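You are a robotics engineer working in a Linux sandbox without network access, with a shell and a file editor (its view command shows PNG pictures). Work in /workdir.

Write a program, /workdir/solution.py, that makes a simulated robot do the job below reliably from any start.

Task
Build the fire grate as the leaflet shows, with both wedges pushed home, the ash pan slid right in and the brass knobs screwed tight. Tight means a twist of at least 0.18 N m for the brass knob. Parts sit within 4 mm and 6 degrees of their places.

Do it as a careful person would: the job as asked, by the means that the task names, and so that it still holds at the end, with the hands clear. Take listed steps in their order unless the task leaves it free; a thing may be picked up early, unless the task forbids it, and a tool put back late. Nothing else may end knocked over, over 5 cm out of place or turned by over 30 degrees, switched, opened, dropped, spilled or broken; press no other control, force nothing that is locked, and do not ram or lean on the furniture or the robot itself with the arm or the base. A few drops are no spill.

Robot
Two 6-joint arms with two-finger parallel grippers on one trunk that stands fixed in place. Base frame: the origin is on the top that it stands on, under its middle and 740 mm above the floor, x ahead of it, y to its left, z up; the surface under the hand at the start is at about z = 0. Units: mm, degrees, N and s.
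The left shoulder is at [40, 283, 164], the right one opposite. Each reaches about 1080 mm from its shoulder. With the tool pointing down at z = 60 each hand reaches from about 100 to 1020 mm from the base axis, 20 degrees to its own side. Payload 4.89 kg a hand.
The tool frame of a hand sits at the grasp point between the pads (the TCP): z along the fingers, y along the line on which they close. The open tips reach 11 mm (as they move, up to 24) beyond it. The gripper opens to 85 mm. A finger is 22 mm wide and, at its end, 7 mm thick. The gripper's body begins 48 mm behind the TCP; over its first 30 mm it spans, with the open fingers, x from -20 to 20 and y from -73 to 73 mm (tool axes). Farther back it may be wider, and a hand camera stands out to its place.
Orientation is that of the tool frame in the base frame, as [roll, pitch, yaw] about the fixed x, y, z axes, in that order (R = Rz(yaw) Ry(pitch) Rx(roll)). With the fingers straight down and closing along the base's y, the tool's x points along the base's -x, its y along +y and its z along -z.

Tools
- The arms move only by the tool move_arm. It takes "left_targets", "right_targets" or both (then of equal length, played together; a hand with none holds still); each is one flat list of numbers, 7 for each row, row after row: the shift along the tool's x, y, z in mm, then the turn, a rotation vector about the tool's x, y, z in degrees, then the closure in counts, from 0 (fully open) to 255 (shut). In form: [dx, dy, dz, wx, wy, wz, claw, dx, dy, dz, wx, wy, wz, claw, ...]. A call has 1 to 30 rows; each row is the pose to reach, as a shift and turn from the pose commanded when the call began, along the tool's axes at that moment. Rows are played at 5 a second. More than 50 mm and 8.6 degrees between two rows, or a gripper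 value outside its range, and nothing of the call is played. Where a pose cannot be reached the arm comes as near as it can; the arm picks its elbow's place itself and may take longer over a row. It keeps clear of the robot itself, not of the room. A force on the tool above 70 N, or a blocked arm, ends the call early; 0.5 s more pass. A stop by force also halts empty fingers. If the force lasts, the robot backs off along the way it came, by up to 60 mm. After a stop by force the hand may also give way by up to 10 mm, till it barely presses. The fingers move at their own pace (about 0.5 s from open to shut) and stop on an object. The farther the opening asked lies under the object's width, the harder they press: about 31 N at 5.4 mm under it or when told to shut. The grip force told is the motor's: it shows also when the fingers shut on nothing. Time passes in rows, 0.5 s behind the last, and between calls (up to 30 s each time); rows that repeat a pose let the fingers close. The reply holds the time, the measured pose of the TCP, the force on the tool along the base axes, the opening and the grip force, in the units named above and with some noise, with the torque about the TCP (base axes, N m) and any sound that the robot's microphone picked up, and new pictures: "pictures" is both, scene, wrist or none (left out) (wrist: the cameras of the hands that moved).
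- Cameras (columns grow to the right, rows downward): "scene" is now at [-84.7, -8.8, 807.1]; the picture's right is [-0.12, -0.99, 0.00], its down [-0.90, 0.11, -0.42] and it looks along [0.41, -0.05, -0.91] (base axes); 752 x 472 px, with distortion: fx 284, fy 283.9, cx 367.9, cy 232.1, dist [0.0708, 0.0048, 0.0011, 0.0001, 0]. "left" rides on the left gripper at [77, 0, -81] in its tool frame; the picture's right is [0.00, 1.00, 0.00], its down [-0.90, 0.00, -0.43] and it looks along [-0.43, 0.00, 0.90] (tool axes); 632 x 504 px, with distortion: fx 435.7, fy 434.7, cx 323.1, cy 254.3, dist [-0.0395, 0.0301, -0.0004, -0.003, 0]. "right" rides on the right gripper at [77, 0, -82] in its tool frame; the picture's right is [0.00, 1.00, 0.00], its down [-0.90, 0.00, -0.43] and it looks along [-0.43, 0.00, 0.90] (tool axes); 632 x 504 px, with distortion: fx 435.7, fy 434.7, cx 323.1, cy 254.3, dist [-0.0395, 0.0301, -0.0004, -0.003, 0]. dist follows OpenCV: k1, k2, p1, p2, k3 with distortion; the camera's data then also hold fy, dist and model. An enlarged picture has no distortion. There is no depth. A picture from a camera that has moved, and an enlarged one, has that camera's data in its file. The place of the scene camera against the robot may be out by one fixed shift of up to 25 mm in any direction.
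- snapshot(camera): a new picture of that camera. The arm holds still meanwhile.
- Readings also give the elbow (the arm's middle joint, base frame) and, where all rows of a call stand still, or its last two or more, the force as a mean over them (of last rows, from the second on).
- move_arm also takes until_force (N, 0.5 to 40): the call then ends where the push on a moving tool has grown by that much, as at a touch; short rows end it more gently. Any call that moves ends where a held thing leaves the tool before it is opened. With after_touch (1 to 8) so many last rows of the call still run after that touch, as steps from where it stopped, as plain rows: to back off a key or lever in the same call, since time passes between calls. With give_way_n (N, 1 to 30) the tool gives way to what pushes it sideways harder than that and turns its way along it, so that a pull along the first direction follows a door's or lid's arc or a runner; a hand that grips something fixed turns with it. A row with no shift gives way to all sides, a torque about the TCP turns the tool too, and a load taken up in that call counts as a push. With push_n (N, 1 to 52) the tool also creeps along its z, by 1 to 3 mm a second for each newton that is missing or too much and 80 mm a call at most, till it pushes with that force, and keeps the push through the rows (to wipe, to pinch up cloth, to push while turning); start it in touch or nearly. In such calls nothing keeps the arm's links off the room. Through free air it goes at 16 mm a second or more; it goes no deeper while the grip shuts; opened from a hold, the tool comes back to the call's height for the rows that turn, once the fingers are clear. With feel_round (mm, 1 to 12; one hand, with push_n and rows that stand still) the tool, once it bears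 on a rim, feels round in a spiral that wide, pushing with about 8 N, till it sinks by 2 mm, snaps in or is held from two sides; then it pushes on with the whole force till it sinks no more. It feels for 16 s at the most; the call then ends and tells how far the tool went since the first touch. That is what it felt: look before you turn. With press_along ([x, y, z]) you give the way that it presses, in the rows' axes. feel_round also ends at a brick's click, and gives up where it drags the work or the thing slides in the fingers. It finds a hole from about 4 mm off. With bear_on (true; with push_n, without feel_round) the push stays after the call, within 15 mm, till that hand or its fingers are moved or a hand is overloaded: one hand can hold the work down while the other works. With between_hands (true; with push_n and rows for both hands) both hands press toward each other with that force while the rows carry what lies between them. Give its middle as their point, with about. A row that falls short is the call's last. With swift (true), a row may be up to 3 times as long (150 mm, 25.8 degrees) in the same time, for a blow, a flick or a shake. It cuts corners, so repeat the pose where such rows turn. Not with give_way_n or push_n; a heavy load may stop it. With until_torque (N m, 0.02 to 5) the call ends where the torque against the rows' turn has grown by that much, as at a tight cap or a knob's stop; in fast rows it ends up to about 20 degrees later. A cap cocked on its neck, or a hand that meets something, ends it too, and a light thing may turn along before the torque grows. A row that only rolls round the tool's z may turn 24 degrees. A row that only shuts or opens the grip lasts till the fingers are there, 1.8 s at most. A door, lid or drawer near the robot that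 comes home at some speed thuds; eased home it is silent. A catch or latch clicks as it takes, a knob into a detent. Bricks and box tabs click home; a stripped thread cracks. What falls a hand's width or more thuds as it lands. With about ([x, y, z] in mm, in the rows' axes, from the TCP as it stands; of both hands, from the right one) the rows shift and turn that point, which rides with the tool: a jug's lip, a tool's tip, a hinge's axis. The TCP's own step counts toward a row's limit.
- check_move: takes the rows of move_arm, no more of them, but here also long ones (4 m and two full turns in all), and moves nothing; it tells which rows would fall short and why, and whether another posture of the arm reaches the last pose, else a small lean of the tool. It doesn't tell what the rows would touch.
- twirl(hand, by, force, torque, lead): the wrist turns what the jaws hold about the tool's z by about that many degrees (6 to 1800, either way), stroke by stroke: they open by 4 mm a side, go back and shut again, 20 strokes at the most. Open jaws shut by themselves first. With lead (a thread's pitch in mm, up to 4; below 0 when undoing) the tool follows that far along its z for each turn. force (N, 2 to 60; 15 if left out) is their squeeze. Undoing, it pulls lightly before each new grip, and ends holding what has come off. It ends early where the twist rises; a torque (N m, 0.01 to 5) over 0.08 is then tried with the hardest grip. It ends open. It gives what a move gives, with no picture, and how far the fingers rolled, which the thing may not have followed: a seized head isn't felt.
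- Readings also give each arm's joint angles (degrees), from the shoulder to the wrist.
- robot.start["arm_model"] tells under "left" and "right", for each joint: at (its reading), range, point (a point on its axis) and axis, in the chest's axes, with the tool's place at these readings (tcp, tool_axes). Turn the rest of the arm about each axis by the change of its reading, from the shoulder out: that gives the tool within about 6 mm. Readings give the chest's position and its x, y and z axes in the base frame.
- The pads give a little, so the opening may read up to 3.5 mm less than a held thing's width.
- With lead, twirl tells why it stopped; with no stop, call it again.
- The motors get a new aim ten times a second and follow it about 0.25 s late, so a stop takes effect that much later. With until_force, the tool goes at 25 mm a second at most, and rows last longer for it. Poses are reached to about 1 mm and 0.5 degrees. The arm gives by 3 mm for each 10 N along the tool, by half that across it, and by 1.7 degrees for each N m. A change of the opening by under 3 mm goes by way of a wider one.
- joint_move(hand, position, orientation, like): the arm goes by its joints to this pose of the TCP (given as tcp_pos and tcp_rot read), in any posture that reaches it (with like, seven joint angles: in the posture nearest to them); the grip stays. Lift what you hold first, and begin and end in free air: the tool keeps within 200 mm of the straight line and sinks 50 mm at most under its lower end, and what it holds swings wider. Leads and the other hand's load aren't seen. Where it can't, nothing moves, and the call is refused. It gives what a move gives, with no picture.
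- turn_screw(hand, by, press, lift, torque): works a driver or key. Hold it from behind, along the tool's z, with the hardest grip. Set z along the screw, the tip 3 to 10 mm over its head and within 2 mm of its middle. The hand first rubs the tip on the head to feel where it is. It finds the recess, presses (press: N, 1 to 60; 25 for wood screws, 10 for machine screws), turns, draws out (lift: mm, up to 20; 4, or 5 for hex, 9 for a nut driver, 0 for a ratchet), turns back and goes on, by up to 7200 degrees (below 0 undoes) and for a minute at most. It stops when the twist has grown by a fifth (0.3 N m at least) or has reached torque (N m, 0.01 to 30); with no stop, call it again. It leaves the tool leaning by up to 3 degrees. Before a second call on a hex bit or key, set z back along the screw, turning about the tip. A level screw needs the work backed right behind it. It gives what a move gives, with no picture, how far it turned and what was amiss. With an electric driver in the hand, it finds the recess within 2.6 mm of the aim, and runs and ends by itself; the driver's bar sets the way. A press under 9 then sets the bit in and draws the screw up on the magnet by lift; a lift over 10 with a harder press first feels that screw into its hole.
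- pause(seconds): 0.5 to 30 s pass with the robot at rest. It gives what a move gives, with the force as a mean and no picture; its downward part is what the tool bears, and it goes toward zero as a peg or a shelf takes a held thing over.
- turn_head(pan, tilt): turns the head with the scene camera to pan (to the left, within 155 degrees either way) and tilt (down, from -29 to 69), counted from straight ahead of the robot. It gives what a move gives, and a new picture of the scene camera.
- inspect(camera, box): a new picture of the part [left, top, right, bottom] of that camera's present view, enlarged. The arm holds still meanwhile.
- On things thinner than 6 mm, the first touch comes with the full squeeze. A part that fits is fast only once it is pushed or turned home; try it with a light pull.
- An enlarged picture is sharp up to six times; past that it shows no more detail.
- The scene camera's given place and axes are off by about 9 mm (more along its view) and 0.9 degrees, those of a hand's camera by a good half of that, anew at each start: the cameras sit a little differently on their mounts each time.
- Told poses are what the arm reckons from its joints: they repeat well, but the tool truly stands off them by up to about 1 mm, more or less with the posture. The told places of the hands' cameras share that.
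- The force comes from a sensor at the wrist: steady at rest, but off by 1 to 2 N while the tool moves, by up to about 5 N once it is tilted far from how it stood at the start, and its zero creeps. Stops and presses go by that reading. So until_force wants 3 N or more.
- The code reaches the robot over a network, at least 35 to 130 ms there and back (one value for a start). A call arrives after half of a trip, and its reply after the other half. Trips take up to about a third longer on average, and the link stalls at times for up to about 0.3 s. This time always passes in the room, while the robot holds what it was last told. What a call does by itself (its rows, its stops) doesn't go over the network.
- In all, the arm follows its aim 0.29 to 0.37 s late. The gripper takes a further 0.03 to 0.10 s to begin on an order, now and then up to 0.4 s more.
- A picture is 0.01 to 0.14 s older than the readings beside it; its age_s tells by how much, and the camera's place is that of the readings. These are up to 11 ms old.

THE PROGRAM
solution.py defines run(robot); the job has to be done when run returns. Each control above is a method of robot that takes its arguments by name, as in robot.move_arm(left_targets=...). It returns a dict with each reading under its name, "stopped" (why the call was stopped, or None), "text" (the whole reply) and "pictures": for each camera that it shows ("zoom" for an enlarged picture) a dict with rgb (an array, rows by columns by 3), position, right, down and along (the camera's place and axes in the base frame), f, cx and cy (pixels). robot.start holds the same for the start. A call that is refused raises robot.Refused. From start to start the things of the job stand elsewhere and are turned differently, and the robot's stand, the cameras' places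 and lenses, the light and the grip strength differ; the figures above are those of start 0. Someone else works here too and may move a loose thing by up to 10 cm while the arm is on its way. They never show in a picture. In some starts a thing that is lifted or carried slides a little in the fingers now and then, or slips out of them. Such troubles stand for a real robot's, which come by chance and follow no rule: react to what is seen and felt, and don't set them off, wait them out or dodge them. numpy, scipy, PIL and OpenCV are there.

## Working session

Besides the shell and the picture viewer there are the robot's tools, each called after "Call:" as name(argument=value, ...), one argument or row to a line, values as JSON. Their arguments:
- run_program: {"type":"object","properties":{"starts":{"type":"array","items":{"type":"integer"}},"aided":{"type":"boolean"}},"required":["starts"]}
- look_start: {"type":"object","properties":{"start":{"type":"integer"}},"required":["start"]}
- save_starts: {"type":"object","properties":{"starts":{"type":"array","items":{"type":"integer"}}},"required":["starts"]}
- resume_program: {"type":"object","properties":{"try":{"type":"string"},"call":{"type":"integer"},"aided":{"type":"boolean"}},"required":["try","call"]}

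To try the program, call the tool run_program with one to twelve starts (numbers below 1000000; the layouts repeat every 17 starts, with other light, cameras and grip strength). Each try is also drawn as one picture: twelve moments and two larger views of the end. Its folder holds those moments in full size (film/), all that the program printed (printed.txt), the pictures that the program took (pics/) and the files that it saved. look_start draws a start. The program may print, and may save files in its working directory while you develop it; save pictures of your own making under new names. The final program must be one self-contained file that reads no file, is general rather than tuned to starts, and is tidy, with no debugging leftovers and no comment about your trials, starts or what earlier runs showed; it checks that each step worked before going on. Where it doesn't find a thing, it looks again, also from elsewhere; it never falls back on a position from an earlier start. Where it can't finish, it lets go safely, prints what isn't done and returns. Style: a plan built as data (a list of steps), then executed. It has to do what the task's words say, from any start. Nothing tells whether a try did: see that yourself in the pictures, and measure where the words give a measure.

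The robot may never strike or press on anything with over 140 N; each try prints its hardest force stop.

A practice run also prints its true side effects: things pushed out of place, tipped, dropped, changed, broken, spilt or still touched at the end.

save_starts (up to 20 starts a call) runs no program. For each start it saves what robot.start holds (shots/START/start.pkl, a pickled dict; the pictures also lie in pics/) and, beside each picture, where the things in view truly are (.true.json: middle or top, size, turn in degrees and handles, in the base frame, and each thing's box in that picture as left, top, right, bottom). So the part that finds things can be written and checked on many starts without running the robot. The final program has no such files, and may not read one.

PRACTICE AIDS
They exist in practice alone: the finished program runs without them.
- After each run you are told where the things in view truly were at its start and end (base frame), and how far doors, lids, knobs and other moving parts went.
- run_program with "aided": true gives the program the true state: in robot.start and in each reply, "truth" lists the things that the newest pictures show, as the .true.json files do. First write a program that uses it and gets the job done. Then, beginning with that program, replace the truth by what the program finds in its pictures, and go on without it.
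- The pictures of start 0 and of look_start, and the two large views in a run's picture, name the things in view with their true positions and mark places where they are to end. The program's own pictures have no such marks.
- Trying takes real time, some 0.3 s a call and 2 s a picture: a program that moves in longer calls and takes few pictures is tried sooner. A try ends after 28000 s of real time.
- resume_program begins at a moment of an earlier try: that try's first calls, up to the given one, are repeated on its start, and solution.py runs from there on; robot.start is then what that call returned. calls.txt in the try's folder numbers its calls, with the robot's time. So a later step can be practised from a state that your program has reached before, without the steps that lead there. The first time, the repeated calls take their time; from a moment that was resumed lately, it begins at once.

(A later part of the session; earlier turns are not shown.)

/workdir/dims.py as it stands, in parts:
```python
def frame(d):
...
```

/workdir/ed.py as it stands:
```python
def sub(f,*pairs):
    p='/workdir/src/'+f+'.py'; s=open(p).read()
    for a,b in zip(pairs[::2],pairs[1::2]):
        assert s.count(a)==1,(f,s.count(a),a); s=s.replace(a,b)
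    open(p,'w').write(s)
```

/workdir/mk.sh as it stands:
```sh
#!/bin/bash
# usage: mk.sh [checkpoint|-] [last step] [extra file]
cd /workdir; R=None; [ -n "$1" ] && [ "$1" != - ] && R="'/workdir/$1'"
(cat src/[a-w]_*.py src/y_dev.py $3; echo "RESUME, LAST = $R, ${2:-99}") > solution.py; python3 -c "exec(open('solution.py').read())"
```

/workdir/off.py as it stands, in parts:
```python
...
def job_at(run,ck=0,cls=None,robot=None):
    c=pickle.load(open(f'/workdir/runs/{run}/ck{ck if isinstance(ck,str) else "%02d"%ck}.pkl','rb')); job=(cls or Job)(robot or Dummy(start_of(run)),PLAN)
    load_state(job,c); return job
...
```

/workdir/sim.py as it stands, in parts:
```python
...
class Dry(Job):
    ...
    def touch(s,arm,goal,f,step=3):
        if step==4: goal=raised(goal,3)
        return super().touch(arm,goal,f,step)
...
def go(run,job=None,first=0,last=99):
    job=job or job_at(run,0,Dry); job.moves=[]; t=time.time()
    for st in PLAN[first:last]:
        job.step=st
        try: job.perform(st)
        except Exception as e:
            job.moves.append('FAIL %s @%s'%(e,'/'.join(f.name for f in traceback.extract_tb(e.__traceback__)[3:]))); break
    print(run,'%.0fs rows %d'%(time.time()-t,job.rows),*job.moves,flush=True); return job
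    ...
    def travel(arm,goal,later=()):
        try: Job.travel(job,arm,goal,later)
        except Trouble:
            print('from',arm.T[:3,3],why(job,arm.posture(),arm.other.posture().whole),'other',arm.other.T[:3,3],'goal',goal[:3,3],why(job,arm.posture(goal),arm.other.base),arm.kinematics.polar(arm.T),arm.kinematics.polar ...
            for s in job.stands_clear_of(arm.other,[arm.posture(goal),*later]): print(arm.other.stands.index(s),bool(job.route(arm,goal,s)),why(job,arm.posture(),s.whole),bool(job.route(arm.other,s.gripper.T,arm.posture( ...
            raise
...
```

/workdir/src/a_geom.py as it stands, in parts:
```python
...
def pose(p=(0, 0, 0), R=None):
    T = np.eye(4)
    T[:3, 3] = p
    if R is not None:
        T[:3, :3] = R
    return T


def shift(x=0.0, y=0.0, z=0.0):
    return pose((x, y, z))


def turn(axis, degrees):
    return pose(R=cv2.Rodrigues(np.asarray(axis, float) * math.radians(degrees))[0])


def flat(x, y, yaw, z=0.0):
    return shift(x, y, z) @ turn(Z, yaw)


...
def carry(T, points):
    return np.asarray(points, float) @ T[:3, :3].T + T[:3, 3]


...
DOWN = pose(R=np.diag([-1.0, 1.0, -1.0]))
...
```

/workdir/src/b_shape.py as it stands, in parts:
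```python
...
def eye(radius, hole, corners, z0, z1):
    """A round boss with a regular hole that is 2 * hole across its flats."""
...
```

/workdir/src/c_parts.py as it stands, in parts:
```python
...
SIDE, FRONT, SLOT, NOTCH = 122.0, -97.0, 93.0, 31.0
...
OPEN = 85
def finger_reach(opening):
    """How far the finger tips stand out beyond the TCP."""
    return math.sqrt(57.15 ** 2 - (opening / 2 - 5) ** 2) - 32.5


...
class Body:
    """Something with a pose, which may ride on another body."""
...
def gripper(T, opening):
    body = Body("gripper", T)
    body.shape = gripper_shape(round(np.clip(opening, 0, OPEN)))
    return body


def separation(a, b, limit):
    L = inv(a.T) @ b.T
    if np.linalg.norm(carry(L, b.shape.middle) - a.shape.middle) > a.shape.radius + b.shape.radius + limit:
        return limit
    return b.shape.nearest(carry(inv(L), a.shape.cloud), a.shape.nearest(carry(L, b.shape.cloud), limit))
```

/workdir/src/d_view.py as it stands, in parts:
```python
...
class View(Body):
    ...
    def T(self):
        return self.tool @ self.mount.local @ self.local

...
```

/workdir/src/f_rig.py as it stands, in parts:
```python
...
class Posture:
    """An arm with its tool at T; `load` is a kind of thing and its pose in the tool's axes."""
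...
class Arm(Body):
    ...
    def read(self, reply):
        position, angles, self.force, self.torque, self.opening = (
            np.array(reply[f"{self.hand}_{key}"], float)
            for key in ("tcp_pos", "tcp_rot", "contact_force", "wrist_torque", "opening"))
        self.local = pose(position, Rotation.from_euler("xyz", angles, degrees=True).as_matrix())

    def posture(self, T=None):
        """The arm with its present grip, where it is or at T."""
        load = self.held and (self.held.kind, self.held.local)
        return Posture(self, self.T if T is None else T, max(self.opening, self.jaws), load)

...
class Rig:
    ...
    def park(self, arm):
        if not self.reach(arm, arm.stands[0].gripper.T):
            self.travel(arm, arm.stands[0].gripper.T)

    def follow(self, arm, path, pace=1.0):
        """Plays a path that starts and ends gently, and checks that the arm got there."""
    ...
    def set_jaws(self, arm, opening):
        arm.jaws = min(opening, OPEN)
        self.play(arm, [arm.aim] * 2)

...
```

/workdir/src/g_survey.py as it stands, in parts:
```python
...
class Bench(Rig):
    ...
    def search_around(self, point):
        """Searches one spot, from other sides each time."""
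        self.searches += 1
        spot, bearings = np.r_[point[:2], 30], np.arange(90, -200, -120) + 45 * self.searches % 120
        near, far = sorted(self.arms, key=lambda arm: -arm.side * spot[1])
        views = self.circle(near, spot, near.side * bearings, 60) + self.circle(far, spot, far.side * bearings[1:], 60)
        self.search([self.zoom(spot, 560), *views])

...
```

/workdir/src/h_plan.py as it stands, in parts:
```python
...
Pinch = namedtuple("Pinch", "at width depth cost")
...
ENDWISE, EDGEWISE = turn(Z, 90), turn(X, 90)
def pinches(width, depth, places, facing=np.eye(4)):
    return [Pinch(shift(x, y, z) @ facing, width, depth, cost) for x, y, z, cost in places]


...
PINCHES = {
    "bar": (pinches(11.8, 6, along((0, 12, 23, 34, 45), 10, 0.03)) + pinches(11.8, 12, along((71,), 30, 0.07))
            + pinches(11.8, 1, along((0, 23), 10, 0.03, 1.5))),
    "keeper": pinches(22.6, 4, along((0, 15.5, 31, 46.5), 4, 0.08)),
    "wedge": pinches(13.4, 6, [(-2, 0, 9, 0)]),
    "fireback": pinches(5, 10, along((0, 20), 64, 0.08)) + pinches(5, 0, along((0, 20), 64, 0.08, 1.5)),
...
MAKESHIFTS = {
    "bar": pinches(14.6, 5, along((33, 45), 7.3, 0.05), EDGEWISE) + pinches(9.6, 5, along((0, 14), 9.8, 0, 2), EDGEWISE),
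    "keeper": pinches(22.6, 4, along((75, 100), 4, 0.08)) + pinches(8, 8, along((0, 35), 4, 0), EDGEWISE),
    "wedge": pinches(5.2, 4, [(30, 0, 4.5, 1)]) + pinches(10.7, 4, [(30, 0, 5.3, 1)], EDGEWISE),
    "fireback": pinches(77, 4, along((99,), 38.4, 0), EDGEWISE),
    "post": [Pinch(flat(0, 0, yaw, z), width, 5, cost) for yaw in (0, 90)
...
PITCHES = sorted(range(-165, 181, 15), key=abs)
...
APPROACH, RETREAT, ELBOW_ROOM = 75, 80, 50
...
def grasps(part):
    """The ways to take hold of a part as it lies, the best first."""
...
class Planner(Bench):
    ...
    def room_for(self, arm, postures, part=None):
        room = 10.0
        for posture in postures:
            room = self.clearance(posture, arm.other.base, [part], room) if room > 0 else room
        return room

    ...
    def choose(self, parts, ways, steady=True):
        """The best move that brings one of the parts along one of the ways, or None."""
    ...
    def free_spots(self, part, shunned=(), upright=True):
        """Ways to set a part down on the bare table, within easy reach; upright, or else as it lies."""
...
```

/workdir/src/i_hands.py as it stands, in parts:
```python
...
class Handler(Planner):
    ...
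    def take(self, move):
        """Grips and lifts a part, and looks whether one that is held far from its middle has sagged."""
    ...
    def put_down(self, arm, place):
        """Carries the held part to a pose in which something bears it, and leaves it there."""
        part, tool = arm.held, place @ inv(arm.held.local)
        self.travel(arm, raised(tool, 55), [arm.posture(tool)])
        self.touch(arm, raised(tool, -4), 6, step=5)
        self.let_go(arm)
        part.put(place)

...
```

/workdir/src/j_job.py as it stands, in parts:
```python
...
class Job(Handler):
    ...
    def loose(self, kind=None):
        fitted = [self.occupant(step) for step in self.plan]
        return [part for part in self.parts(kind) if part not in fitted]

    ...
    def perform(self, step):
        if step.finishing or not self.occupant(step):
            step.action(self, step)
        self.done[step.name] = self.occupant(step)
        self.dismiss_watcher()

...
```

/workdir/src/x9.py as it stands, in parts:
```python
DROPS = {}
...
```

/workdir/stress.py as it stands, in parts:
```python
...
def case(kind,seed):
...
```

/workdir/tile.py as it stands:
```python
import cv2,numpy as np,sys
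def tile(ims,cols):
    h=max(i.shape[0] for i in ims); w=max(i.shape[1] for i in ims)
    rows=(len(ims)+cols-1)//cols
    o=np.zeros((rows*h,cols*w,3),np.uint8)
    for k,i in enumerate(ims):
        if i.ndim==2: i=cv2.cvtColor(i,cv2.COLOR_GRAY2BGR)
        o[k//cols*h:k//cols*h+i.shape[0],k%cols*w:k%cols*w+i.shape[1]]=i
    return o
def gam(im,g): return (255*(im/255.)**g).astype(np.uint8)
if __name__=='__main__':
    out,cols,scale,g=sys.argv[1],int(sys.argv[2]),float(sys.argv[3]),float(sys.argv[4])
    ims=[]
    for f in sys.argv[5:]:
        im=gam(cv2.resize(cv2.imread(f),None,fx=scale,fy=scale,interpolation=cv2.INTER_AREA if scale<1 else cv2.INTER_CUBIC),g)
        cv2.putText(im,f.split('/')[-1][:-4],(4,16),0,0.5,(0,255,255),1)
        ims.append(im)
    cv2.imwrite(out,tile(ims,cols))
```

```bash
cd /workdir; python3 - <<'E'
from off import *
p=Body('pan',np.eye(4))
for y in (-73.3,-74,-75,-76,-77,-78):
  for d in (10,7,5):
    PINCHES['pan']=pinches(14,d,[(0,y,14,0)],ENDWISE)
    print(y,d,[(round(math.degrees(math.asin(g.take[1,2]))),round(float(separation(gripper(g.hold,16),p,2)),1)) for g in grasps(p)[::2]])
E
```

```text
-73.3 10 [(0, 1.3), (15, 0.8), (-15, -0.3), (30, -0.5), (-30, -2.5), (45, -2.5), (-45, -3.0)]
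-73.3 7 [(0, 1.3), (15, 0.8), (-15, -0.3), (30, -1.3), (-30, -2.5), (45, -2.6), (-45, -4.5)]
-73.3 5 [(0, 1.3), (15, 0.8), (-15, -0.3), (30, -1.3), (-30, -2.5), (45, -2.6), (-45, -4.7)]
-74 10 [(0, 1.3), (15, 0.4), (-15, 0.4), (30, -0.6), (-30, -2.1), (45, -2.4), (-45, -2.5)]
-74 7 [(0, 1.3), (15, 0.4), (-15, 0.4), (30, -1.4), (-30, -2.5), (45, -2.7), (-45, -4.1)]
-74 5 [(0, 1.3), (15, 0.4), (-15, 0.4), (30, -1.4), (-30, -2.5), (45, -2.8), (-45, -4.2)]
-75 10 [(0, 1.3), (15, 0.2), (-15, 0.4), (30, -1.4), (-30, -1.3), (45, -2.6), (-45, -2.5)]
-75 7 [(0, 1.3), (15, 0.1), (-15, 1.0), (30, -1.7), (-30, -2.5), (45, -2.8), (-45, -3.3)]
-75 5 [(0, 1.3), (15, -0.2), (-15, 1.2), (30, -1.7), (-30, -2.5), (45, -2.8), (-45, -3.5)]
-76 10 [(0, 1.3), (15, -0.5), (-15, -0.2), (30, -1.4), (-30, -1.3), (45, -2.6), (-45, -2.5)]
-76 7 [(0, 1.3), (15, -0.5), (-15, 0.3), (30, -1.9), (-30, -1.7), (45, -2.8), (-45, -2.6)]
-76 5 [(0, 1.3), (15, -0.6), (-15, 0.6), (30, -1.9), (-30, -1.7), (45, -2.8), (-45, -2.8)]
-77 10 [(0, 0.4), (15, -0.6), (-15, -0.8), (30, -1.9), (-30, -1.8), (45, -2.8), (-45, -2.5)]
-77 7 [(0, 0.4), (15, -1.1), (-15, -0.4), (30, -2.3), (-30, -0.8), (45, -2.8), (-45, -2.5)]
-77 5 [(0, 0.4), (15, -1.0), (-15, -0.0), (30, -2.3), (-30, -0.8), (45, -2.8), (-45, -2.5)]
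-78 10 [(0, -0.1), (15, -1.4), (-15, -1.4), (30, -1.9), (-30, -2.2), (45, -2.8), (-45, -2.5)]
-78 7 [(0, -0.1), (15, -1.7), (-15, -1.0), (30, -2.4), (-30, -1.3), (45, -2.8), (-45, -2.5)]
-78 5 [(0, -0.1), (15, -1.4), (-15, -0.7), (30, -2.6), (-30, -0.7), (45, -2.8), (-45, -2.5)]
```

```bash
cd /workdir; python3 - <<'E'
from ed import sub
sub('h_plan','''    "pan": pinches(14, 10, [(0, -73.3, 14, 0)], ENDWISE),''','''    "pan": pinches(14, 10, [(0, -73.3, 14, 0)], ENDWISE) + pinches(14, 7, [(0, -75, 14, 2)], ENDWISE),''',
'''    "post": [Pinch(flat(0, 0, yaw, z), width, 5, cost)''','''    "pan": pinches(2, 10, [(0, 58.9, 16, 4), (-45, -58.9, 16, 5), (45, -58.9, 16, 5)]),
    "post": [Pinch(flat(0, 0, yaw, z), width, 5, cost)''')
E
export OMP_NUM_THREADS=1; (python3 stress2.py s 25 106 129 -v; python3 stress.py 1016 1 pan -v) & 
cat > t62.py <<'E'
from stress import *
for seed in (1009,1016):
    job,i,name=case('wedge',seed)
    def reach(arm,goal,job=job):
        r=Job.reach(job,arm,goal)
        if not r: print('reach fails',arm.hand,arm.T[:3,3],why(job,arm.posture(),arm.other.posture().whole),goal[:3,3],why(job,arm.posture(goal),arm.other.posture().whole))
        return r
    job.reach=reach; go(name,job,i,i+1)
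E
python3 t62.py -v > v/l1.txt; wait; cat v/l1.txt
```

```text
   move pan [588. 276.   0.] left at [  0.  -70.4  31. ] z [-0.  -0.3 -1. ] open 36 cost 3.5
   move pan [520. 269.  -0.] left at [  0.  -73.3  28.6] z [ 0.  0. -1.] open 36 cost 1.5
pan 25 0 [590. 253.] 2s rows 239 paL4 paL1
   move pan [604. 451.   0.] left at [  0.  -70.4  31. ] z [-0.  -0.3 -1. ] open 36 cost 3.6
   move pan [415. 291.  -0.] left at [  0.  -73.3  28.6] z [ 0.  0. -1.] open 36 cost 1.2
pan 106 10 [613. 473.] 1s rows 228 paL4 paL1
   move pan [573. 437.   0.] left at [  0.  -70.4  31. ] z [-0.  -0.3 -1. ] open 36 cost 3.8
   move pan [415. 339.  -0.] left at [  0.  -73.3  28.6] z [ 0.  0. -1.] open 36 cost 1.1
pan 129 8 [575. 461.] 1s rows 238 paL4 paL1
   move twisted rail [234. -96.   0.] right at [30.   0.  26.1] z [ 0.  0. -1.] open 33 cost 3.9
   move pan [604. 422.  -0.] left at [  0.  -70.4  31. ] z [-0.  -0.3 -1. ] open 36 cost 3.9
   move pan [415. 304.  -0.] left at [  0.  -73.3  28.6] z [ 0.  0. -1.] open 36 cost 1.1
pan 1016 9 [616. 442.] up [0. 0. 1.] 5s rows 357 twR4 paL4 paL1
   move wedge [ 356. -237.    7.] right at [30.  20.6  5.3] z [-0. -1.  0.] open 32.7 cost 1.7
   move wedge [ 356. -237.   67.] left at [-6.8  0.  27. ] z [ 0.3  0.  -1. ] open 35.4 cost 2.3
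reach fails left [515.1 269.3 331.7] mast0:30 [575.  230.  239.5] wall:-19
wedge 1009 4 [ 349. -259.] up [0. 1. 0.] 1s rows 67 weR2 weL2 FAIL the wedge cannot be passed to the other hand @fetch/pick_up/hand_over
   move knob [ 407. -129.    0.] left at [ 0.   0.  32.3] z [ 0.  0. -1.] open 50 cost 1.4
   move wedge [ 434. -114.    7.] right at [23.1 25.7  5.3] z [ 0.3 -0.9  0.3] open 15.7 cost 13.6
   move wedge [ 441. -124.   63.] left at [-11.3   0.   25.1] z [ 0.5  0.  -0.9] open 35.4 cost 3.0
reach fails left [514.9 270.  331.9] mast0:30 [512.6 378.  248.9] wall:-24
wedge 1016 9 [ 415. -103.] up [0. 1. 0.] 13s rows 143 knL1 weR14 weL3 FAIL the wedge cannot be passed to the other hand @fetch/pick_up/hand_over
```

```bash
cd /workdir; python3 - <<'E'
from ed import sub
sub('h_plan',''' + pinches(14, 7, [(0, -75, 14, 2)], ENDWISE),''',''',''',
'''    "pan": pinches(2, 10, [(0, 58.9, 16, 4), (-45, -58.9, 16, 5), (45, -58.9, 16, 5)]),''','''    "pan": pinches(14, 7, [(0, -75, 14, 2)], ENDWISE) + pinches(2, 10, [(0, 58.9, 16, 4)]),''',
'for back in (0, 25, APPROACH)]','for back in (0, 25, APPROACH, 2 * APPROACH)]')
E
OMP_NUM_THREADS=1 python3 t62.py; cat src/x9.py src/x10.py
```

```text
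wedge 1009 4 [ 349. -259.] up [0. 1. 0.] 2s rows 210 weR2 weL2
wedge 1016 9 [ 415. -103.] up [0. 1. 0.] 13s rows 346 knL1 weR14 weL5
DROPS = {}
def experiment(job):
    """Dev only: opens the fingers part-way through the first carry of chosen steps."""
    follow = Job.follow; rng = np.random.default_rng(job.robot.n)
    def dropping(self, arm, path, pace=1.0):
        name = self.undone()[0].name if self.undone() else ''
        if arm.held and len(path) > 20 and DROPS.get(name):
            share = DROPS.pop(name); d = np.cumsum([0] + [gap(A, B)[0] for A, B in zip(path, path[1:])])
            follow(self, arm, path[:max(2, int(np.searchsorted(d, share * d[-1])))])
            self.set_jaws(arm, float(arm.opening) + 5); self.set_jaws(arm, 0)
            raise Trouble('DEV drop at %s' % arm.held.middle)
        return follow(self, arm, path, pace)
    Job.follow = dropping
MOST_ATTEMPTS = 5
_base = experiment
def experiment(job):
    rng = np.random.default_rng(int(abs(job.frame.T[0, 3]) * 1000))
    names = [rng.choice(['left wedge in', 'right wedge in', 'keeper']), rng.choice(['fireback', 'fireback', 'ash pan in']), rng.choice(['left post', 'right post', 'left post', 'twisted rail']), rng.choice(['left knob in', 'plain rail', '', ''])]
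    DROPS.update({str(n): round(rng.uniform(0.1, 0.6), 2) for n in names}); print('DROPS', DROPS)
    _base(job)
    for _ in range(2):
        job.carry_out()
        if not job.undone() or job.undone()[0].kind not in ('wedge', 'fireback', 'pan'): break
        s = job.undone()[0]; print('Not done: SKIP', s.name); job.plan = [p for p in job.plan if p.goal is not s.goal]
        job.lost = []; job.attempt(job.review, job.frame.middle)
    print('Not done', [s.name for s in job.undone()][:2]); job.plan = []
```

```bash
cd /workdir; cat src/b_shape.py src/d_view.py
```

```text
# ---------------------------------------------------------------------------
# Shapes: unions of convex solids, with sample points along their edges
# ---------------------------------------------------------------------------

def box(x0, x1, y0, y1, z0, z1):
    return np.array([(x, y, z) for x in (x0, x1) for y in (y0, y1) for z in (z0, z1)], float)


def stack(*levels):
    """A solid through centred rectangles, each given as (z, half length, half width)."""
    return np.array([(i * a, j * b, z) for z, a, b in levels for i in (-1, 1) for j in (-1, 1)], float)


def lathe(*levels, sides=24):
    """A round solid through circles, each given as (z, radius)."""
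    angles = np.arange(sides) * 2 * math.pi / sides
    return np.array([(r * math.cos(a), r * math.sin(a), z) for z, r in levels for a in angles])


def plate(outline, half):
    """An outline in x and z, given a thickness along y."""
    return np.array([(x, y, z) for x, z in outline for y in (-half, half)], float)


def eye(radius, hole, corners, z0, z1):
    """A round boss with a regular hole that is 2 * hole across its flats."""
    step = 2 * math.pi / corners
    solids = []
    for k in range(corners):
        rim = [(radius, (k - 0.5 + i * corners / 24) * step) for i in range(24 // corners + 1)]
        rim += [(hole / math.cos(step / 2), (k + i) * step) for i in (-0.5, 0.5)]
        solids.append(np.array([(r * math.cos(a), r * math.sin(a), z) for r, a in rim for z in (z0, z1)]))
    return solids


def moved(solids, x=0.0, y=0.0, z=0.0):
    return [s + (x, y, z) for s in solids]


def both_sides(solids, axis=0):
    return solids + [s * (1 - 2 * np.eye(3)[axis]) for s in solids]


BALL = lathe((-0.97, 0.4), (-0.4, 0.97), (0.4, 0.97), (0.97, 0.4), sides=8)


class Shape:
    def __init__(self, solids, spacing=3.0):
        self.solids, self.spacing = solids, spacing
        self.corners = np.vstack(solids)
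        self.middle = (self.corners.min(0) + self.corners.max(0)) / 2
        self.half = self.corners.max(0) - self.middle
        self.radius = np.linalg.norm(self.corners - self.middle, axis=1).max()
        planes, samples = [], []
        for solid in solids:
            hull = ConvexHull(solid)
            planes.append(np.unique(hull.equations.round(5), axis=0))
            for face, neighbours in enumerate(hull.neighbors):
                for k, other in enumerate(neighbours):
                    n1, n2 = hull.equations[face, :3], hull.equations[other, :3]
                    if other > face and n1 @ n2 < 0.9995:
                        a, b = solid[np.delete(hull.simplices[face], k)]
                        count = max(1, round(np.linalg.norm(b - a) / spacing))
                        samples += [(a + (b - a) * (i + 0.5) / count, unit(b - a), n1, n2) for i in range(count)]
        self.planes = np.vstack(planes)
        self.first_plane = np.cumsum([0] + [len(p) for p in planes[:-1]])
        p, tangent, n1, n2 = np.array(samples).transpose(1, 0, 2)
        cosine = np.sum(n1 * n2, 1, keepdims=True)
        open_air = np.ones(len(p), bool)
        for n, m in ((n1, n2), (n2, n1)):
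            into_face = (cosine * n - m) / np.sqrt(1 - cosine ** 2)
            open_air &= self.distance(p + 0.2 * into_face + 0.05 * n) > 0
        self.points, self.tangents, self.n1, self.n2 = p[open_air], tangent[open_air], n1[open_air], n2[open_air]
        self.sharp = cosine[open_air, 0] < 0.85
        self.cloud = np.r_[self.points, self.corners]

    def distance(self, points):
        """Roughly how far points lie outside the shape; negative inside."""
        heights = points @ self.planes[:, :3].T + self.planes[:, 3]
        return np.maximum.reduceat(heights, self.first_plane, axis=1).min(1)

    def nearest(self, points, limit):
        """The least distance to any of the points, if under the limit."""
        points = points[np.all(np.abs(points - self.middle) < self.half + limit, 1)]
        return min(limit, self.distance(points).min()) if len(points) else limit

    def hides(self, points, viewer, swell):
        """Which points the shape hides from a viewer; all in the shape's own axes."""
        rays = viewer - points
        along = np.clip(np.sum((self.middle - points) * rays, 1) / np.sum(rays * rays, 1), 0, 1)
        hidden = np.linalg.norm(points + along[:, None] * rays - self.middle, axis=1) < self.radius + 2 * abs(swell)
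        if hidden.any():
            height = points[hidden] @ self.planes[:, :3].T + self.planes[:, 3] - swell
            rise = rays[hidden] @ self.planes[:, :3].T + 1e-9
            t = -height / rise
            enter = np.maximum.reduceat(np.where(rise < 0, t, 0), self.first_plane, axis=1).clip(0)
            leave = np.minimum.reduceat(np.where(rise > 0, t, 1), self.first_plane, axis=1).clip(None, 1)
            hidden[hidden] = ((enter < leave) & (leave < 1)).any(1)
        return hidden


# ---------------------------------------------------------------------------
# Pictures, and fitting bodies to their edges
# ---------------------------------------------------------------------------

DIRECTIONS = 8
UNSEEN = 255


def sample(image, uv):
    uv = np.asarray(uv, np.float32)
    return cv2.remap(image, uv[..., 0], uv[..., 1], cv2.INTER_LINEAR, borderMode=cv2.BORDER_REPLICATE)


def ramp(value, zero, one):
    return np.clip((value - zero) / (one - zero), 0, 1)


def thinned(count, most):
    return np.linspace(0, count - 1, min(count, most)).astype(int)


class View(Body):
    """An undistorted picture from a camera that sits at `mount` on a tool pose."""

    def __init__(self, picture, tool, mount, balls, grippers):
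        super().__init__("view", np.eye(4))
        self.tool, self.mount, self.grippers = tool, mount, grippers
        self.focal = np.array([picture["f"], picture.get("fy", picture["f"])])
        self.centre = np.array([picture["cx"], picture["cy"]])
        self.K = np.array([[self.focal[0], 0, self.centre[0]], [0, self.focal[1], self.centre[1]], [0, 0, 1]])
        self.rgb = np.ascontiguousarray(picture["rgb"])
        self.size = self.rgb.shape[1::-1]
        self.clear = np.ones(self.rgb.shape[:2], np.uint8)
        if picture.get("dist") is not None:
            maps = cv2.initUndistortRectifyMap(self.K, np.array(picture["dist"]), None, self.K, self.size, cv2.CV_32FC1)
            self.rgb = cv2.remap(self.rgb, *maps, cv2.INTER_CUBIC, borderMode=cv2.BORDER_REPLICATE)
            self.clear = cv2.remap(self.clear, *maps, cv2.INTER_NEAREST)
        cv2.rectangle(self.clear, (0, 0), (self.size[0] - 1, self.size[1] - 1), 0, 5)
        self.paint(self.clear, [ball[:3] + BALL * (ball[3] + 5) for ball in balls], np.eye(4), 0)

    @property
    def T(self):
        return self.tool @ self.mount.local @ self.local

    def pixels(self, local):
        return local[..., :2] / np.maximum(local[..., 2:], 5.0) * self.focal + self.centre

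    def project(self, points):
        return self.pixels(carry(inv(self.T), points))

    def cells(self, uv):
        uv = np.clip(uv + 0.5, 0, np.subtract(self.size, 1)).astype(int)
        return uv[..., 1], uv[..., 0]

    def paint(self, mask, solids, T, value):
        L = inv(self.T) @ T
        for solid in solids:
            local = carry(L, solid)
            if local[:, 2].max() > 20:
                cv2.fillConvexPoly(mask, cv2.convexHull(self.pixels(local).round().astype(np.int32)), value)

    @cached_property
    def image(self):
        """Smoothed, on a scale on which grain is about even."""
        return cv2.GaussianBlur(2 * np.sqrt(self.rgb.astype(np.float32) + 10), (0, 0), 0.8)

    @cached_property
    def grain(self):
        return max(0.12, float(np.median(np.linalg.norm(self.image[::3, 2::3] - self.image[::3, :-2:3], axis=2))))

    def edge_maps(self, wanted=True):
        """For each direction, how far each pixel is from a wanted edge that runs across it."""
        dx, dy = (cv2.Sobel(self.image, cv2.CV_32F, *order) * (10 / self.grain) for order in ((1, 0), (0, 1)))
        channel = np.hypot(dx, dy).argmax(2)[..., None]
        dx, dy = (np.take_along_axis(d, channel, 2)[..., 0] for d in (dx, dy))
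        edges = wanted & (cv2.Canny(dx.astype(np.int16), dy.astype(np.int16), 100, 200, L2gradient=True) > 0)
        angle = np.arctan2(dy, dx)
        maps = np.array([cv2.distanceTransform(np.uint8(~(edges & (np.abs(np.sin(angle - a)) < 0.4))), cv2.DIST_L2, 3)
                         for a in np.arange(DIRECTIONS, dtype=np.float32) * math.pi / DIRECTIONS])
        return np.where(self.clear, maps.clip(0, UNSEEN - 1).round(), UNSEEN).astype(np.uint8)

    @cached_property
    def all_edges(self):
        return self.edge_maps()

    def fitness(self, maps, R, t, points, tangents, tolerance, unseen=0.35):
        """For each of many poses of some edge points, how many of them lie near an edge that runs their way."""
        L = inv(self.T)
        rows = np.float32(self.K @ np.dstack([L[:3, :3] @ R, carry(L, t)]))
        probe = np.float32(np.c_[np.r_[points, points + tangents], np.ones(2 * len(points))])
        u, v, depth = (rows[:, k] @ probe.T for k in range(3))
        depth = np.maximum(depth, 20)
        (u, ahead_u), (v, ahead_v), (depth, _) = (np.split(a, 2, axis=1) for a in (u / depth, v / depth, depth))
        direction = np.rint(np.arctan2(u - ahead_u, ahead_v - v) * (DIRECTIONS / math.pi)).astype(int) % DIRECTIONS
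        column, row = ((a + 0.5).clip(0, most - 1).astype(int) for a, most in zip((u, v), self.size))
        distance, width = maps[direction, row, column], 1 + float(tolerance * self.focal[0]) / depth
        return np.where(distance == UNSEEN, unseen, np.exp(-(distance / width) ** 2)).sum(1)

    def nearest_edges(self, uv, normal, reach):
        """For each point, the offset in pixels to the likeliest edge along its normal, and a weight up to 1."""
        line = uv[:, None] + np.arange(-reach - 2, reach + 3)[None, :, None] * normal[:, None]
        side = normal[:, None, ::-1] * (1.5, -1.5)
        profile = sum(sample(self.image, line + k * side) for k in (-1, 0, 1)) / 3
        strength = np.linalg.norm(profile[:, 2:] - profile[:, :-2], axis=2)
        before, here, after = strength[:, :-2], strength[:, 1:-1], strength[:, 2:]
        offsets = np.arange(-reach, reach + 1)
        merit = np.where((here >= before) & (here > after), here, 0) * np.exp(-(offsets / reach) ** 2)
        best = np.arange(len(uv)), merit.argmax(1)
        a, b, c = before[best], here[best], after[best]
        offset = offsets[best[1]] + np.clip((c - a) / (2 * np.maximum(2 * b - a - c, 1e-6)), -0.5, 0.5)
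        return offset, np.where(merit[best] > 0, ramp(b, 2.5 * self.grain, 2.5 * self.grain + 2), 0)


class Sight:
    """The edge points of one body that nothing hides in one view."""

    def __init__(self, view, body, screens=(), most=400):
        self.view, self.body, shape = view, body, body.shape
        viewer = carry(inv(body.T), view.T[:3, 3])
        front1, front2 = (np.sum((viewer - shape.points) * n, 1) > 0 for n in (shape.n1, shape.n2))
        i = np.flatnonzero((front1 != front2) | (front1 & shape.sharp))
        i = i[np.all(np.abs(view.project(carry(body.T, shape.points[i])) / view.size - 0.5) < 0.6, 1)]
        i = i[thinned(len(i), 2 * most)]
        i = i[~shape.hides(shape.points[i] + 0.1 * (shape.n1[i] + shape.n2[i]), viewer, 0.0)]
        for other in [*screens, *view.grippers]:
            if other is not body and len(i):
                L = inv(other.T) @ body.T
                swell = 1.5 if other.kind == "gripper" else 0.3
                i = i[~other.shape.hides(carry(L, shape.points[i]), carry(L, viewer), swell)]
        self.points, self.tangents = shape.points[i], shape.tangents[i]
        beside = self.points + 0.1 * (shape.n1[i] + shape.n2[i])
        self.outline = (front1 != front2)[i] & ~shape.hides(beside, 2 * beside - viewer, 0.0)

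    @property
    def L(self):
        return inv(self.view.T) @ self.body.T

    def project(self):
        """Pixels, their normals, pixels per mm, and which points can be used."""
        L = self.L
        local = carry(L, self.points)
        uv = self.view.pixels(local)
        along = self.view.pixels(local + self.tangents @ L[:3, :3].T) - uv
        length = np.linalg.norm(along, axis=1) + 1e-9
        scale = self.view.focal[0] / np.maximum(local[:, 2], 20)
        usable = (self.view.clear[self.view.cells(uv)] > 0) & (local[:, 2] > 20) & (length > 0.3 * scale)
        return uv, along[:, ::-1] * (1, -1) / length[:, None], np.median(scale), usable

    def matches(self):
        """How many outline points lie on an edge of the picture, and how many could."""
        uv, normal, scale, usable = self.project()
        usable &= self.outline
        offset, weight = self.view.nearest_edges(uv, normal, round(1.5 + scale))
        return np.sum(usable & (weight > 0.15) & (np.abs(offset) < 0.8 + 0.7 * scale)), usable.sum()


def sights_of(views, bodies, screens=()):
    sights = [Sight(view, body, screens) for view in views for body in bodies]
    return [s for s in sights if s.outline.sum() >= 5]


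def support(sights):
    """The share of the outline that the pictures bear out."""
    hits, total = np.sum([(0, 4)] + [s.matches() for s in sights], 0)
    return float(hits / total)


class Slack:
    """Lets a body's pose vary along and about the given axes (a pose in the body's own axes)."""

    def __init__(self, body, amounts, axes=np.eye(4)):
        self.body, self.amounts = body, np.asarray(amounts, float)
        self.before, self.after = body.local @ axes, inv(axes)

    def apply(self, x):
        self.body.local = self.before @ twist(x * self.amounts) @ self.after


def sliding(body, mm, degrees):
    """Slack for a body that stands on something level."""
    return Slack(body, (mm, mm, 0, 0, 0, degrees), inv(body.T) @ pose(body.middle))


def floating(body, mm, degrees):
    """Slack in every direction."""
    return Slack(body, np.repeat([mm, degrees], 3), pose(body.shape.middle))


def adjust(sights, slacks, reaches=(2.5, 1.5, 1.0, 0.8)):
    """Least-squares fit to the edges that lie within each reach (mm); slack amounts are standard deviations."""
    x = np.zeros((len(slacks), 6))
    free = [(i, k) for i, slack in enumerate(slacks) for k in np.flatnonzero(slack.amounts)]
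    where = tuple(np.transpose(free))
    for reach in reaches:
        nudged = []
        for i, k in free:
            slacks[i].apply(x[i] + 0.01 * np.eye(6)[k])
            nudged.append([s.L for s in sights])
            slacks[i].apply(x[i])
        H, g = np.eye(len(free)), -x[where]
        for s, poses in zip(sights, zip(*nudged)):
            uv, normal, scale, usable = s.project()
            offset, weight = s.view.nearest_edges(uv, normal, max(2, round(reach * scale)))
            weight *= usable * np.where(s.outline, 1, 0.4) / (1 + (offset / (0.4 * reach * scale + 0.3)) ** 2) ** 2
            weight /= 1 + (0.4 * scale) ** 2
            J, L = np.zeros((len(free), len(uv))), s.L
            for row, other in zip(J, poses):
                if not np.array_equal(other, L):
                    row[:] = 100 * np.sum((s.view.pixels(carry(other, s.points)) - uv) * normal, 1)
            H += (J * weight) @ J.T
            g += J @ (weight * offset)
        x[where] += np.linalg.solve(H, g)
        for slack, value in zip(slacks, x):
            slack.apply(value)


def scan(sights, slack, tolerance, count=600):
    """Random coarse-to-fine search within a slack, for when a body is too far off for `adjust`."""
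    rng, axes, probes = np.random.default_rng(0), slack.body.T @ inv(slack.after), []
    for s in sights:
        i, L = np.flatnonzero(s.outline), inv(axes) @ s.body.T
        i = i[thinned(len(i), 90)]
        probes.append((s.view, carry(L, s.points[i]), s.tangents[i] @ L[:3, :3].T))

    def merit(x):
        v = x * slack.amounts
        R, t = axes[:3, :3] @ Rotation.from_rotvec(v[:, 3:], degrees=True).as_matrix(), carry(axes, v[:, :3])
        total = sum(view.fitness(view.all_edges, R, t, *probe, tolerance) for view, *probe in probes)
        return (total + 1) * (1 - 0.01 * np.sum(x * x, 1))

    x = rng.uniform(-1, 1, (count, 6)) * (slack.amounts > 0)
    x[0] = 0
    travel = slack.amounts * np.repeat([1, math.radians(slack.body.shape.radius)], 3)
    while True:
        scores = np.concatenate([merit(chunk) for chunk in np.array_split(x, len(x) // 2000 + 1)])
        best = x[np.argsort(-scores)[:15]]
        if tolerance < 0.8:
            return slack.apply(best[0])
        spread = np.minimum(0.5, 0.7 * tolerance / (travel + 1e-9)) * (travel > 0)
        x = np.r_[best, (np.repeat(best, 20, 0) + rng.normal(size=(300, 6)) * spread).clip(-1, 1)]
        tolerance *= 0.6


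def settle(sights, slack):
    """Fits within a slack while each view may be off a little. Returns the support."""
    views = dict.fromkeys(s.view for s in sights)
    shifts = [Slack(view, np.r_[1, 1, 0, 0, 0, 0] * math.dist(view.T[:3, 3], slack.body.middle) / 350) for view in views]
    adjust(sights, [slack, *shifts], (3.5, 2.5, 1.5, 1.0))
    share = support(sights)
    for each in shifts:
        each.apply(np.zeros(6))
    return share


def calibrate(views, frame):
    """Finds where the cameras sit on their mounts, and the frame, from views of it. Returns the poorest support."""
    marks, seen = box(-SIDE, SIDE, FRONT, SLOT, 0, 80), []
    for view in views:
        double = Body("frame", frame.T)
        scan(sights_of([view], [double]), Slack(double, (60, 60, 25, 0, 0, 5)), 7, 12000)
        adjust(sights_of([view], [double]), [Slack(double, (5, 5, 10, 1, 1, 2))], (5, 4, 3, 2, 1.5))
        seen.append(carry(inv(view.T) @ double.T, marks))
    slacks = [sliding(frame, 40, 5)] + [Slack(m, (12, 12, 12, 1, 1, 1)) for m in dict.fromkeys(v.mount for v in views)]

    def misfit(x):
        for slack, value in zip(slacks, x.reshape(-1, 6)):
            slack.apply(value)
        return np.r_[x, np.ravel([carry(v.T, p) - carry(frame.T, marks) for v, p in zip(views, seen)])]

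    misfit(least_squares(misfit, np.zeros(6 * len(slacks)), loss="soft_l1").x)
    slacks = [Slack(s.body, s.amounts / 2) for s in slacks] + [Slack(v, (0.3, 0.3, 0.3, 0, 0, 0.03)) for v in views]
    adjust(sights_of(views, [frame]), slacks, (3, 2, 1.5, 1, 0.8))
    return min(support(sights_of([view], [frame])) for view in views)


def fine_tune(views, bodies, screens):
    """Refines the cameras' mounts together with the places of things that stand all over the table."""
    for _ in range(2):
        slacks = [sliding(body, 4, 2) for body in bodies if body.on is None]
        slacks += [Slack(mount, (4, 4, 4, 0.6, 0.6, 0.6)) for mount in dict.fromkeys(view.mount for view in views)]
        slacks += [Slack(view, (0.2, 0.2, 0.2, 0, 0, 0.02)) for view in views]
        adjust(sights_of(views, bodies, screens), slacks, (5, 4, 3, 2, 1.5, 1))
```

```bash
cd /workdir; cat > src/x11.py <<'E'
MOST_ATTEMPTS = 5
_base = experiment
def experiment(job):
    rng = np.random.default_rng(int(abs(job.frame.T[0, 3]) * 1000))
    names = rng.choice(['left wedge in', 'right wedge in', 'keeper', 'ash pan in', 'left post', 'right post', 'twisted rail', 'left knob in', 'right knob in', 'plain rail', 'bar 4'], 2, replace=False)
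    DROPS.update({str(n): round(rng.uniform(0.05, 0.7), 2) for n in names})
    push = rng.choice(['keeper', 'left wedge in', 'left wedge home', 'fireback', 'left post', 'plain rail', 'left knob home', '', '', '', '', '', ''])
    pan = int(rng.integers(3)); print('DROPS', DROPS, 'PUSH', push, 'PAN', pan)
    _base(job); perform = Job.perform; todo = dict(push=push, pan=pan)
    def staged(self, step):
        if step.name == todo['push']:
            todo['push'] = None; arm = self.arms[1]
            spots = carry(self.frame.T, [(SIDE, FRONT, 0), (-SIDE, FRONT, 0), (SIDE, SLOT, 0), (-SIDE, SLOT, 0)])
            for p, lean in product(spots[np.argsort(spots[:, 1])[:2]], (0, 20, 35)):
                T = pose(p) @ shift(0, -38, 37) @ turn(X, lean) @ flat(0, 0, 90, finger_reach(0)) @ DOWN
                if self.room_for(arm, [Posture(arm, T, 0), Posture(arm, T @ shift(z=-80), 0)]) > 2:
                    self.set_jaws(arm, 0); self.travel(arm, T @ shift(z=-80), [arm.posture(T)]); self.follow(arm, [T], pace=0.4)
                    self.touch(arm, shift(y=60) @ T, 38, step=5); self.follow(arm, [T, T @ shift(z=-80)], pace=0.4); self.set_jaws(arm, OPEN); self.park(arm)
                    print('DEV pushed frame @', self.robot.n); break
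        if step.name == 'ash pan in' and todo['pan'] < 2:
            keep = PINCHES['pan'], MAKESHIFTS['pan']; k = todo['pan']; todo['pan'] = 9; pan = self.loose('pan')[0]
            ways = self.free_spots(pan); PINCHES['pan'], MAKESHIFTS['pan'] = [], keep[1][k:k + 1]; P = list(PITCHES)
            if k == 0: PITCHES[:] = [p for p in P if abs(p) == 15 and (keep[1][0].at @ turn(Y, p))[1, 2] > 0]
            move = self.choose([pan], ways, False); PINCHES['pan'], MAKESHIFTS['pan'] = keep; PITCHES[:] = P
            print('DEV pan makeshift @', k, bool(move))
            if move: self.take(move); self.put_down(move.arm, move.way.poses[-1]); self.search_around(pan.middle); print('DEV pan put @', self.robot.n)
        return perform(self, step)
    Job.perform = staged
E
./mk.sh - 99 "src/x9.py src/x11.py"; cat > t63.py <<'E'
from sim import *
exec(open('src/x9.py').read()); exec(open('src/x11.py').read())
job=job_at(sys.argv[1],0,Dry); job.robot.n=5; experiment(job); DROPS.clear(); go(sys.argv[1],job)
E
export OMP_NUM_THREADS=1; for p in "34 35" "36 37" "40 43"; do set -- $p; python3 t63.py 020_start$1 & python3 t63.py 020_start$2; wait; done
```

```text
DROPS {'left knob in': 0.5, 'right knob in': 0.25} PUSH  PAN 0
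DEV pan makeshift @ 0 True
DEV pan put @ 5
020_start34 38s rows 2951 baL2 baL2 baL2 baL2 baL3 baL5 baL6 keR4 weR3 weR1 weR3 weL1 fiR1 paL3 paL1 poR1 poR1 plR3 twL7 knR1 knR1 knR1 knL1
DROPS {'right post': 0.59, 'left knob in': 0.17} PUSH  PAN 1
DEV pan makeshift @ 1 True
DEV pan put @ 5
020_start35 55s rows 3026 baL3 baL3 baL2 baL3 baL3 baR3 baL6 keR4 weR1 weL1 weR1 weR1 fiR1 paL5 paL2 poR2 poR1 plR5 twR4 twR1 knL1 knL1 knR1 knR1
DROPS {'keeper': 0.44, 'right wedge in': 0.41} PUSH  PAN 2
020_start36 31s rows 2982 baL2 baL2 baL2 baL3 baL4 baL4 baL5 keR2 weR1 weL1 weR2 weR1 fiR1 paL1 poR2 poR1 plL4 twR4 twR2 knL1 knL1 knR1 knL1
DROPS {'plain rail': 0.62, 'ash pan in': 0.49} PUSH  PAN 2
020_start37 43s rows 3048 baL2 baL2 baL1 baR2 baL2 baL3 baL6 keR4 weR1 weL1 weR2 weR1 fiR1 paL1 poR1 poR1 plR8 twR6 twR1 knR1 knL1 knR1 knR1
DROPS {'right post': 0.32, 'right wedge in': 0.09} PUSH  PAN 0
DEV pan makeshift @ 0 True
DEV pan put @ 5
020_start43 37s rows 3084 baL2 baL2 baL2 baL2 baL3 baL3 baL8 keR2 weR1 weL1 weR2 weR1 fiR1 paL3 twR4 paL1 poR2 poR1 plR4 twR1 knR2 knL1 knR3 knR1
DROPS {'left post': 0.32, 'right wedge in': 0.56} PUSH fireback PAN 1
DEV pushed frame @ 5
DEV pan makeshift @ 1 True
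DEV pan put @ 5
020_start40 47s rows 3319 baL2 baL2 baL2 baL2 baL3 baL8 baL9 keR2 weL2 weL2 weL5 weL1 fiR2 paL5 knR1 paL1 poR2 poR1 plL13 plR2 twR8 twR2 knR2 knR3 knR1 knL1
```

```bash
cd /workdir; sed -i "s/'left knob home', '', '', '', '', '', ''\]/'left knob home', '', '', '', '']/" src/x11.py; ./mk.sh - 99 "src/x9.py src/x11.py"
```

```text
(no output)
```

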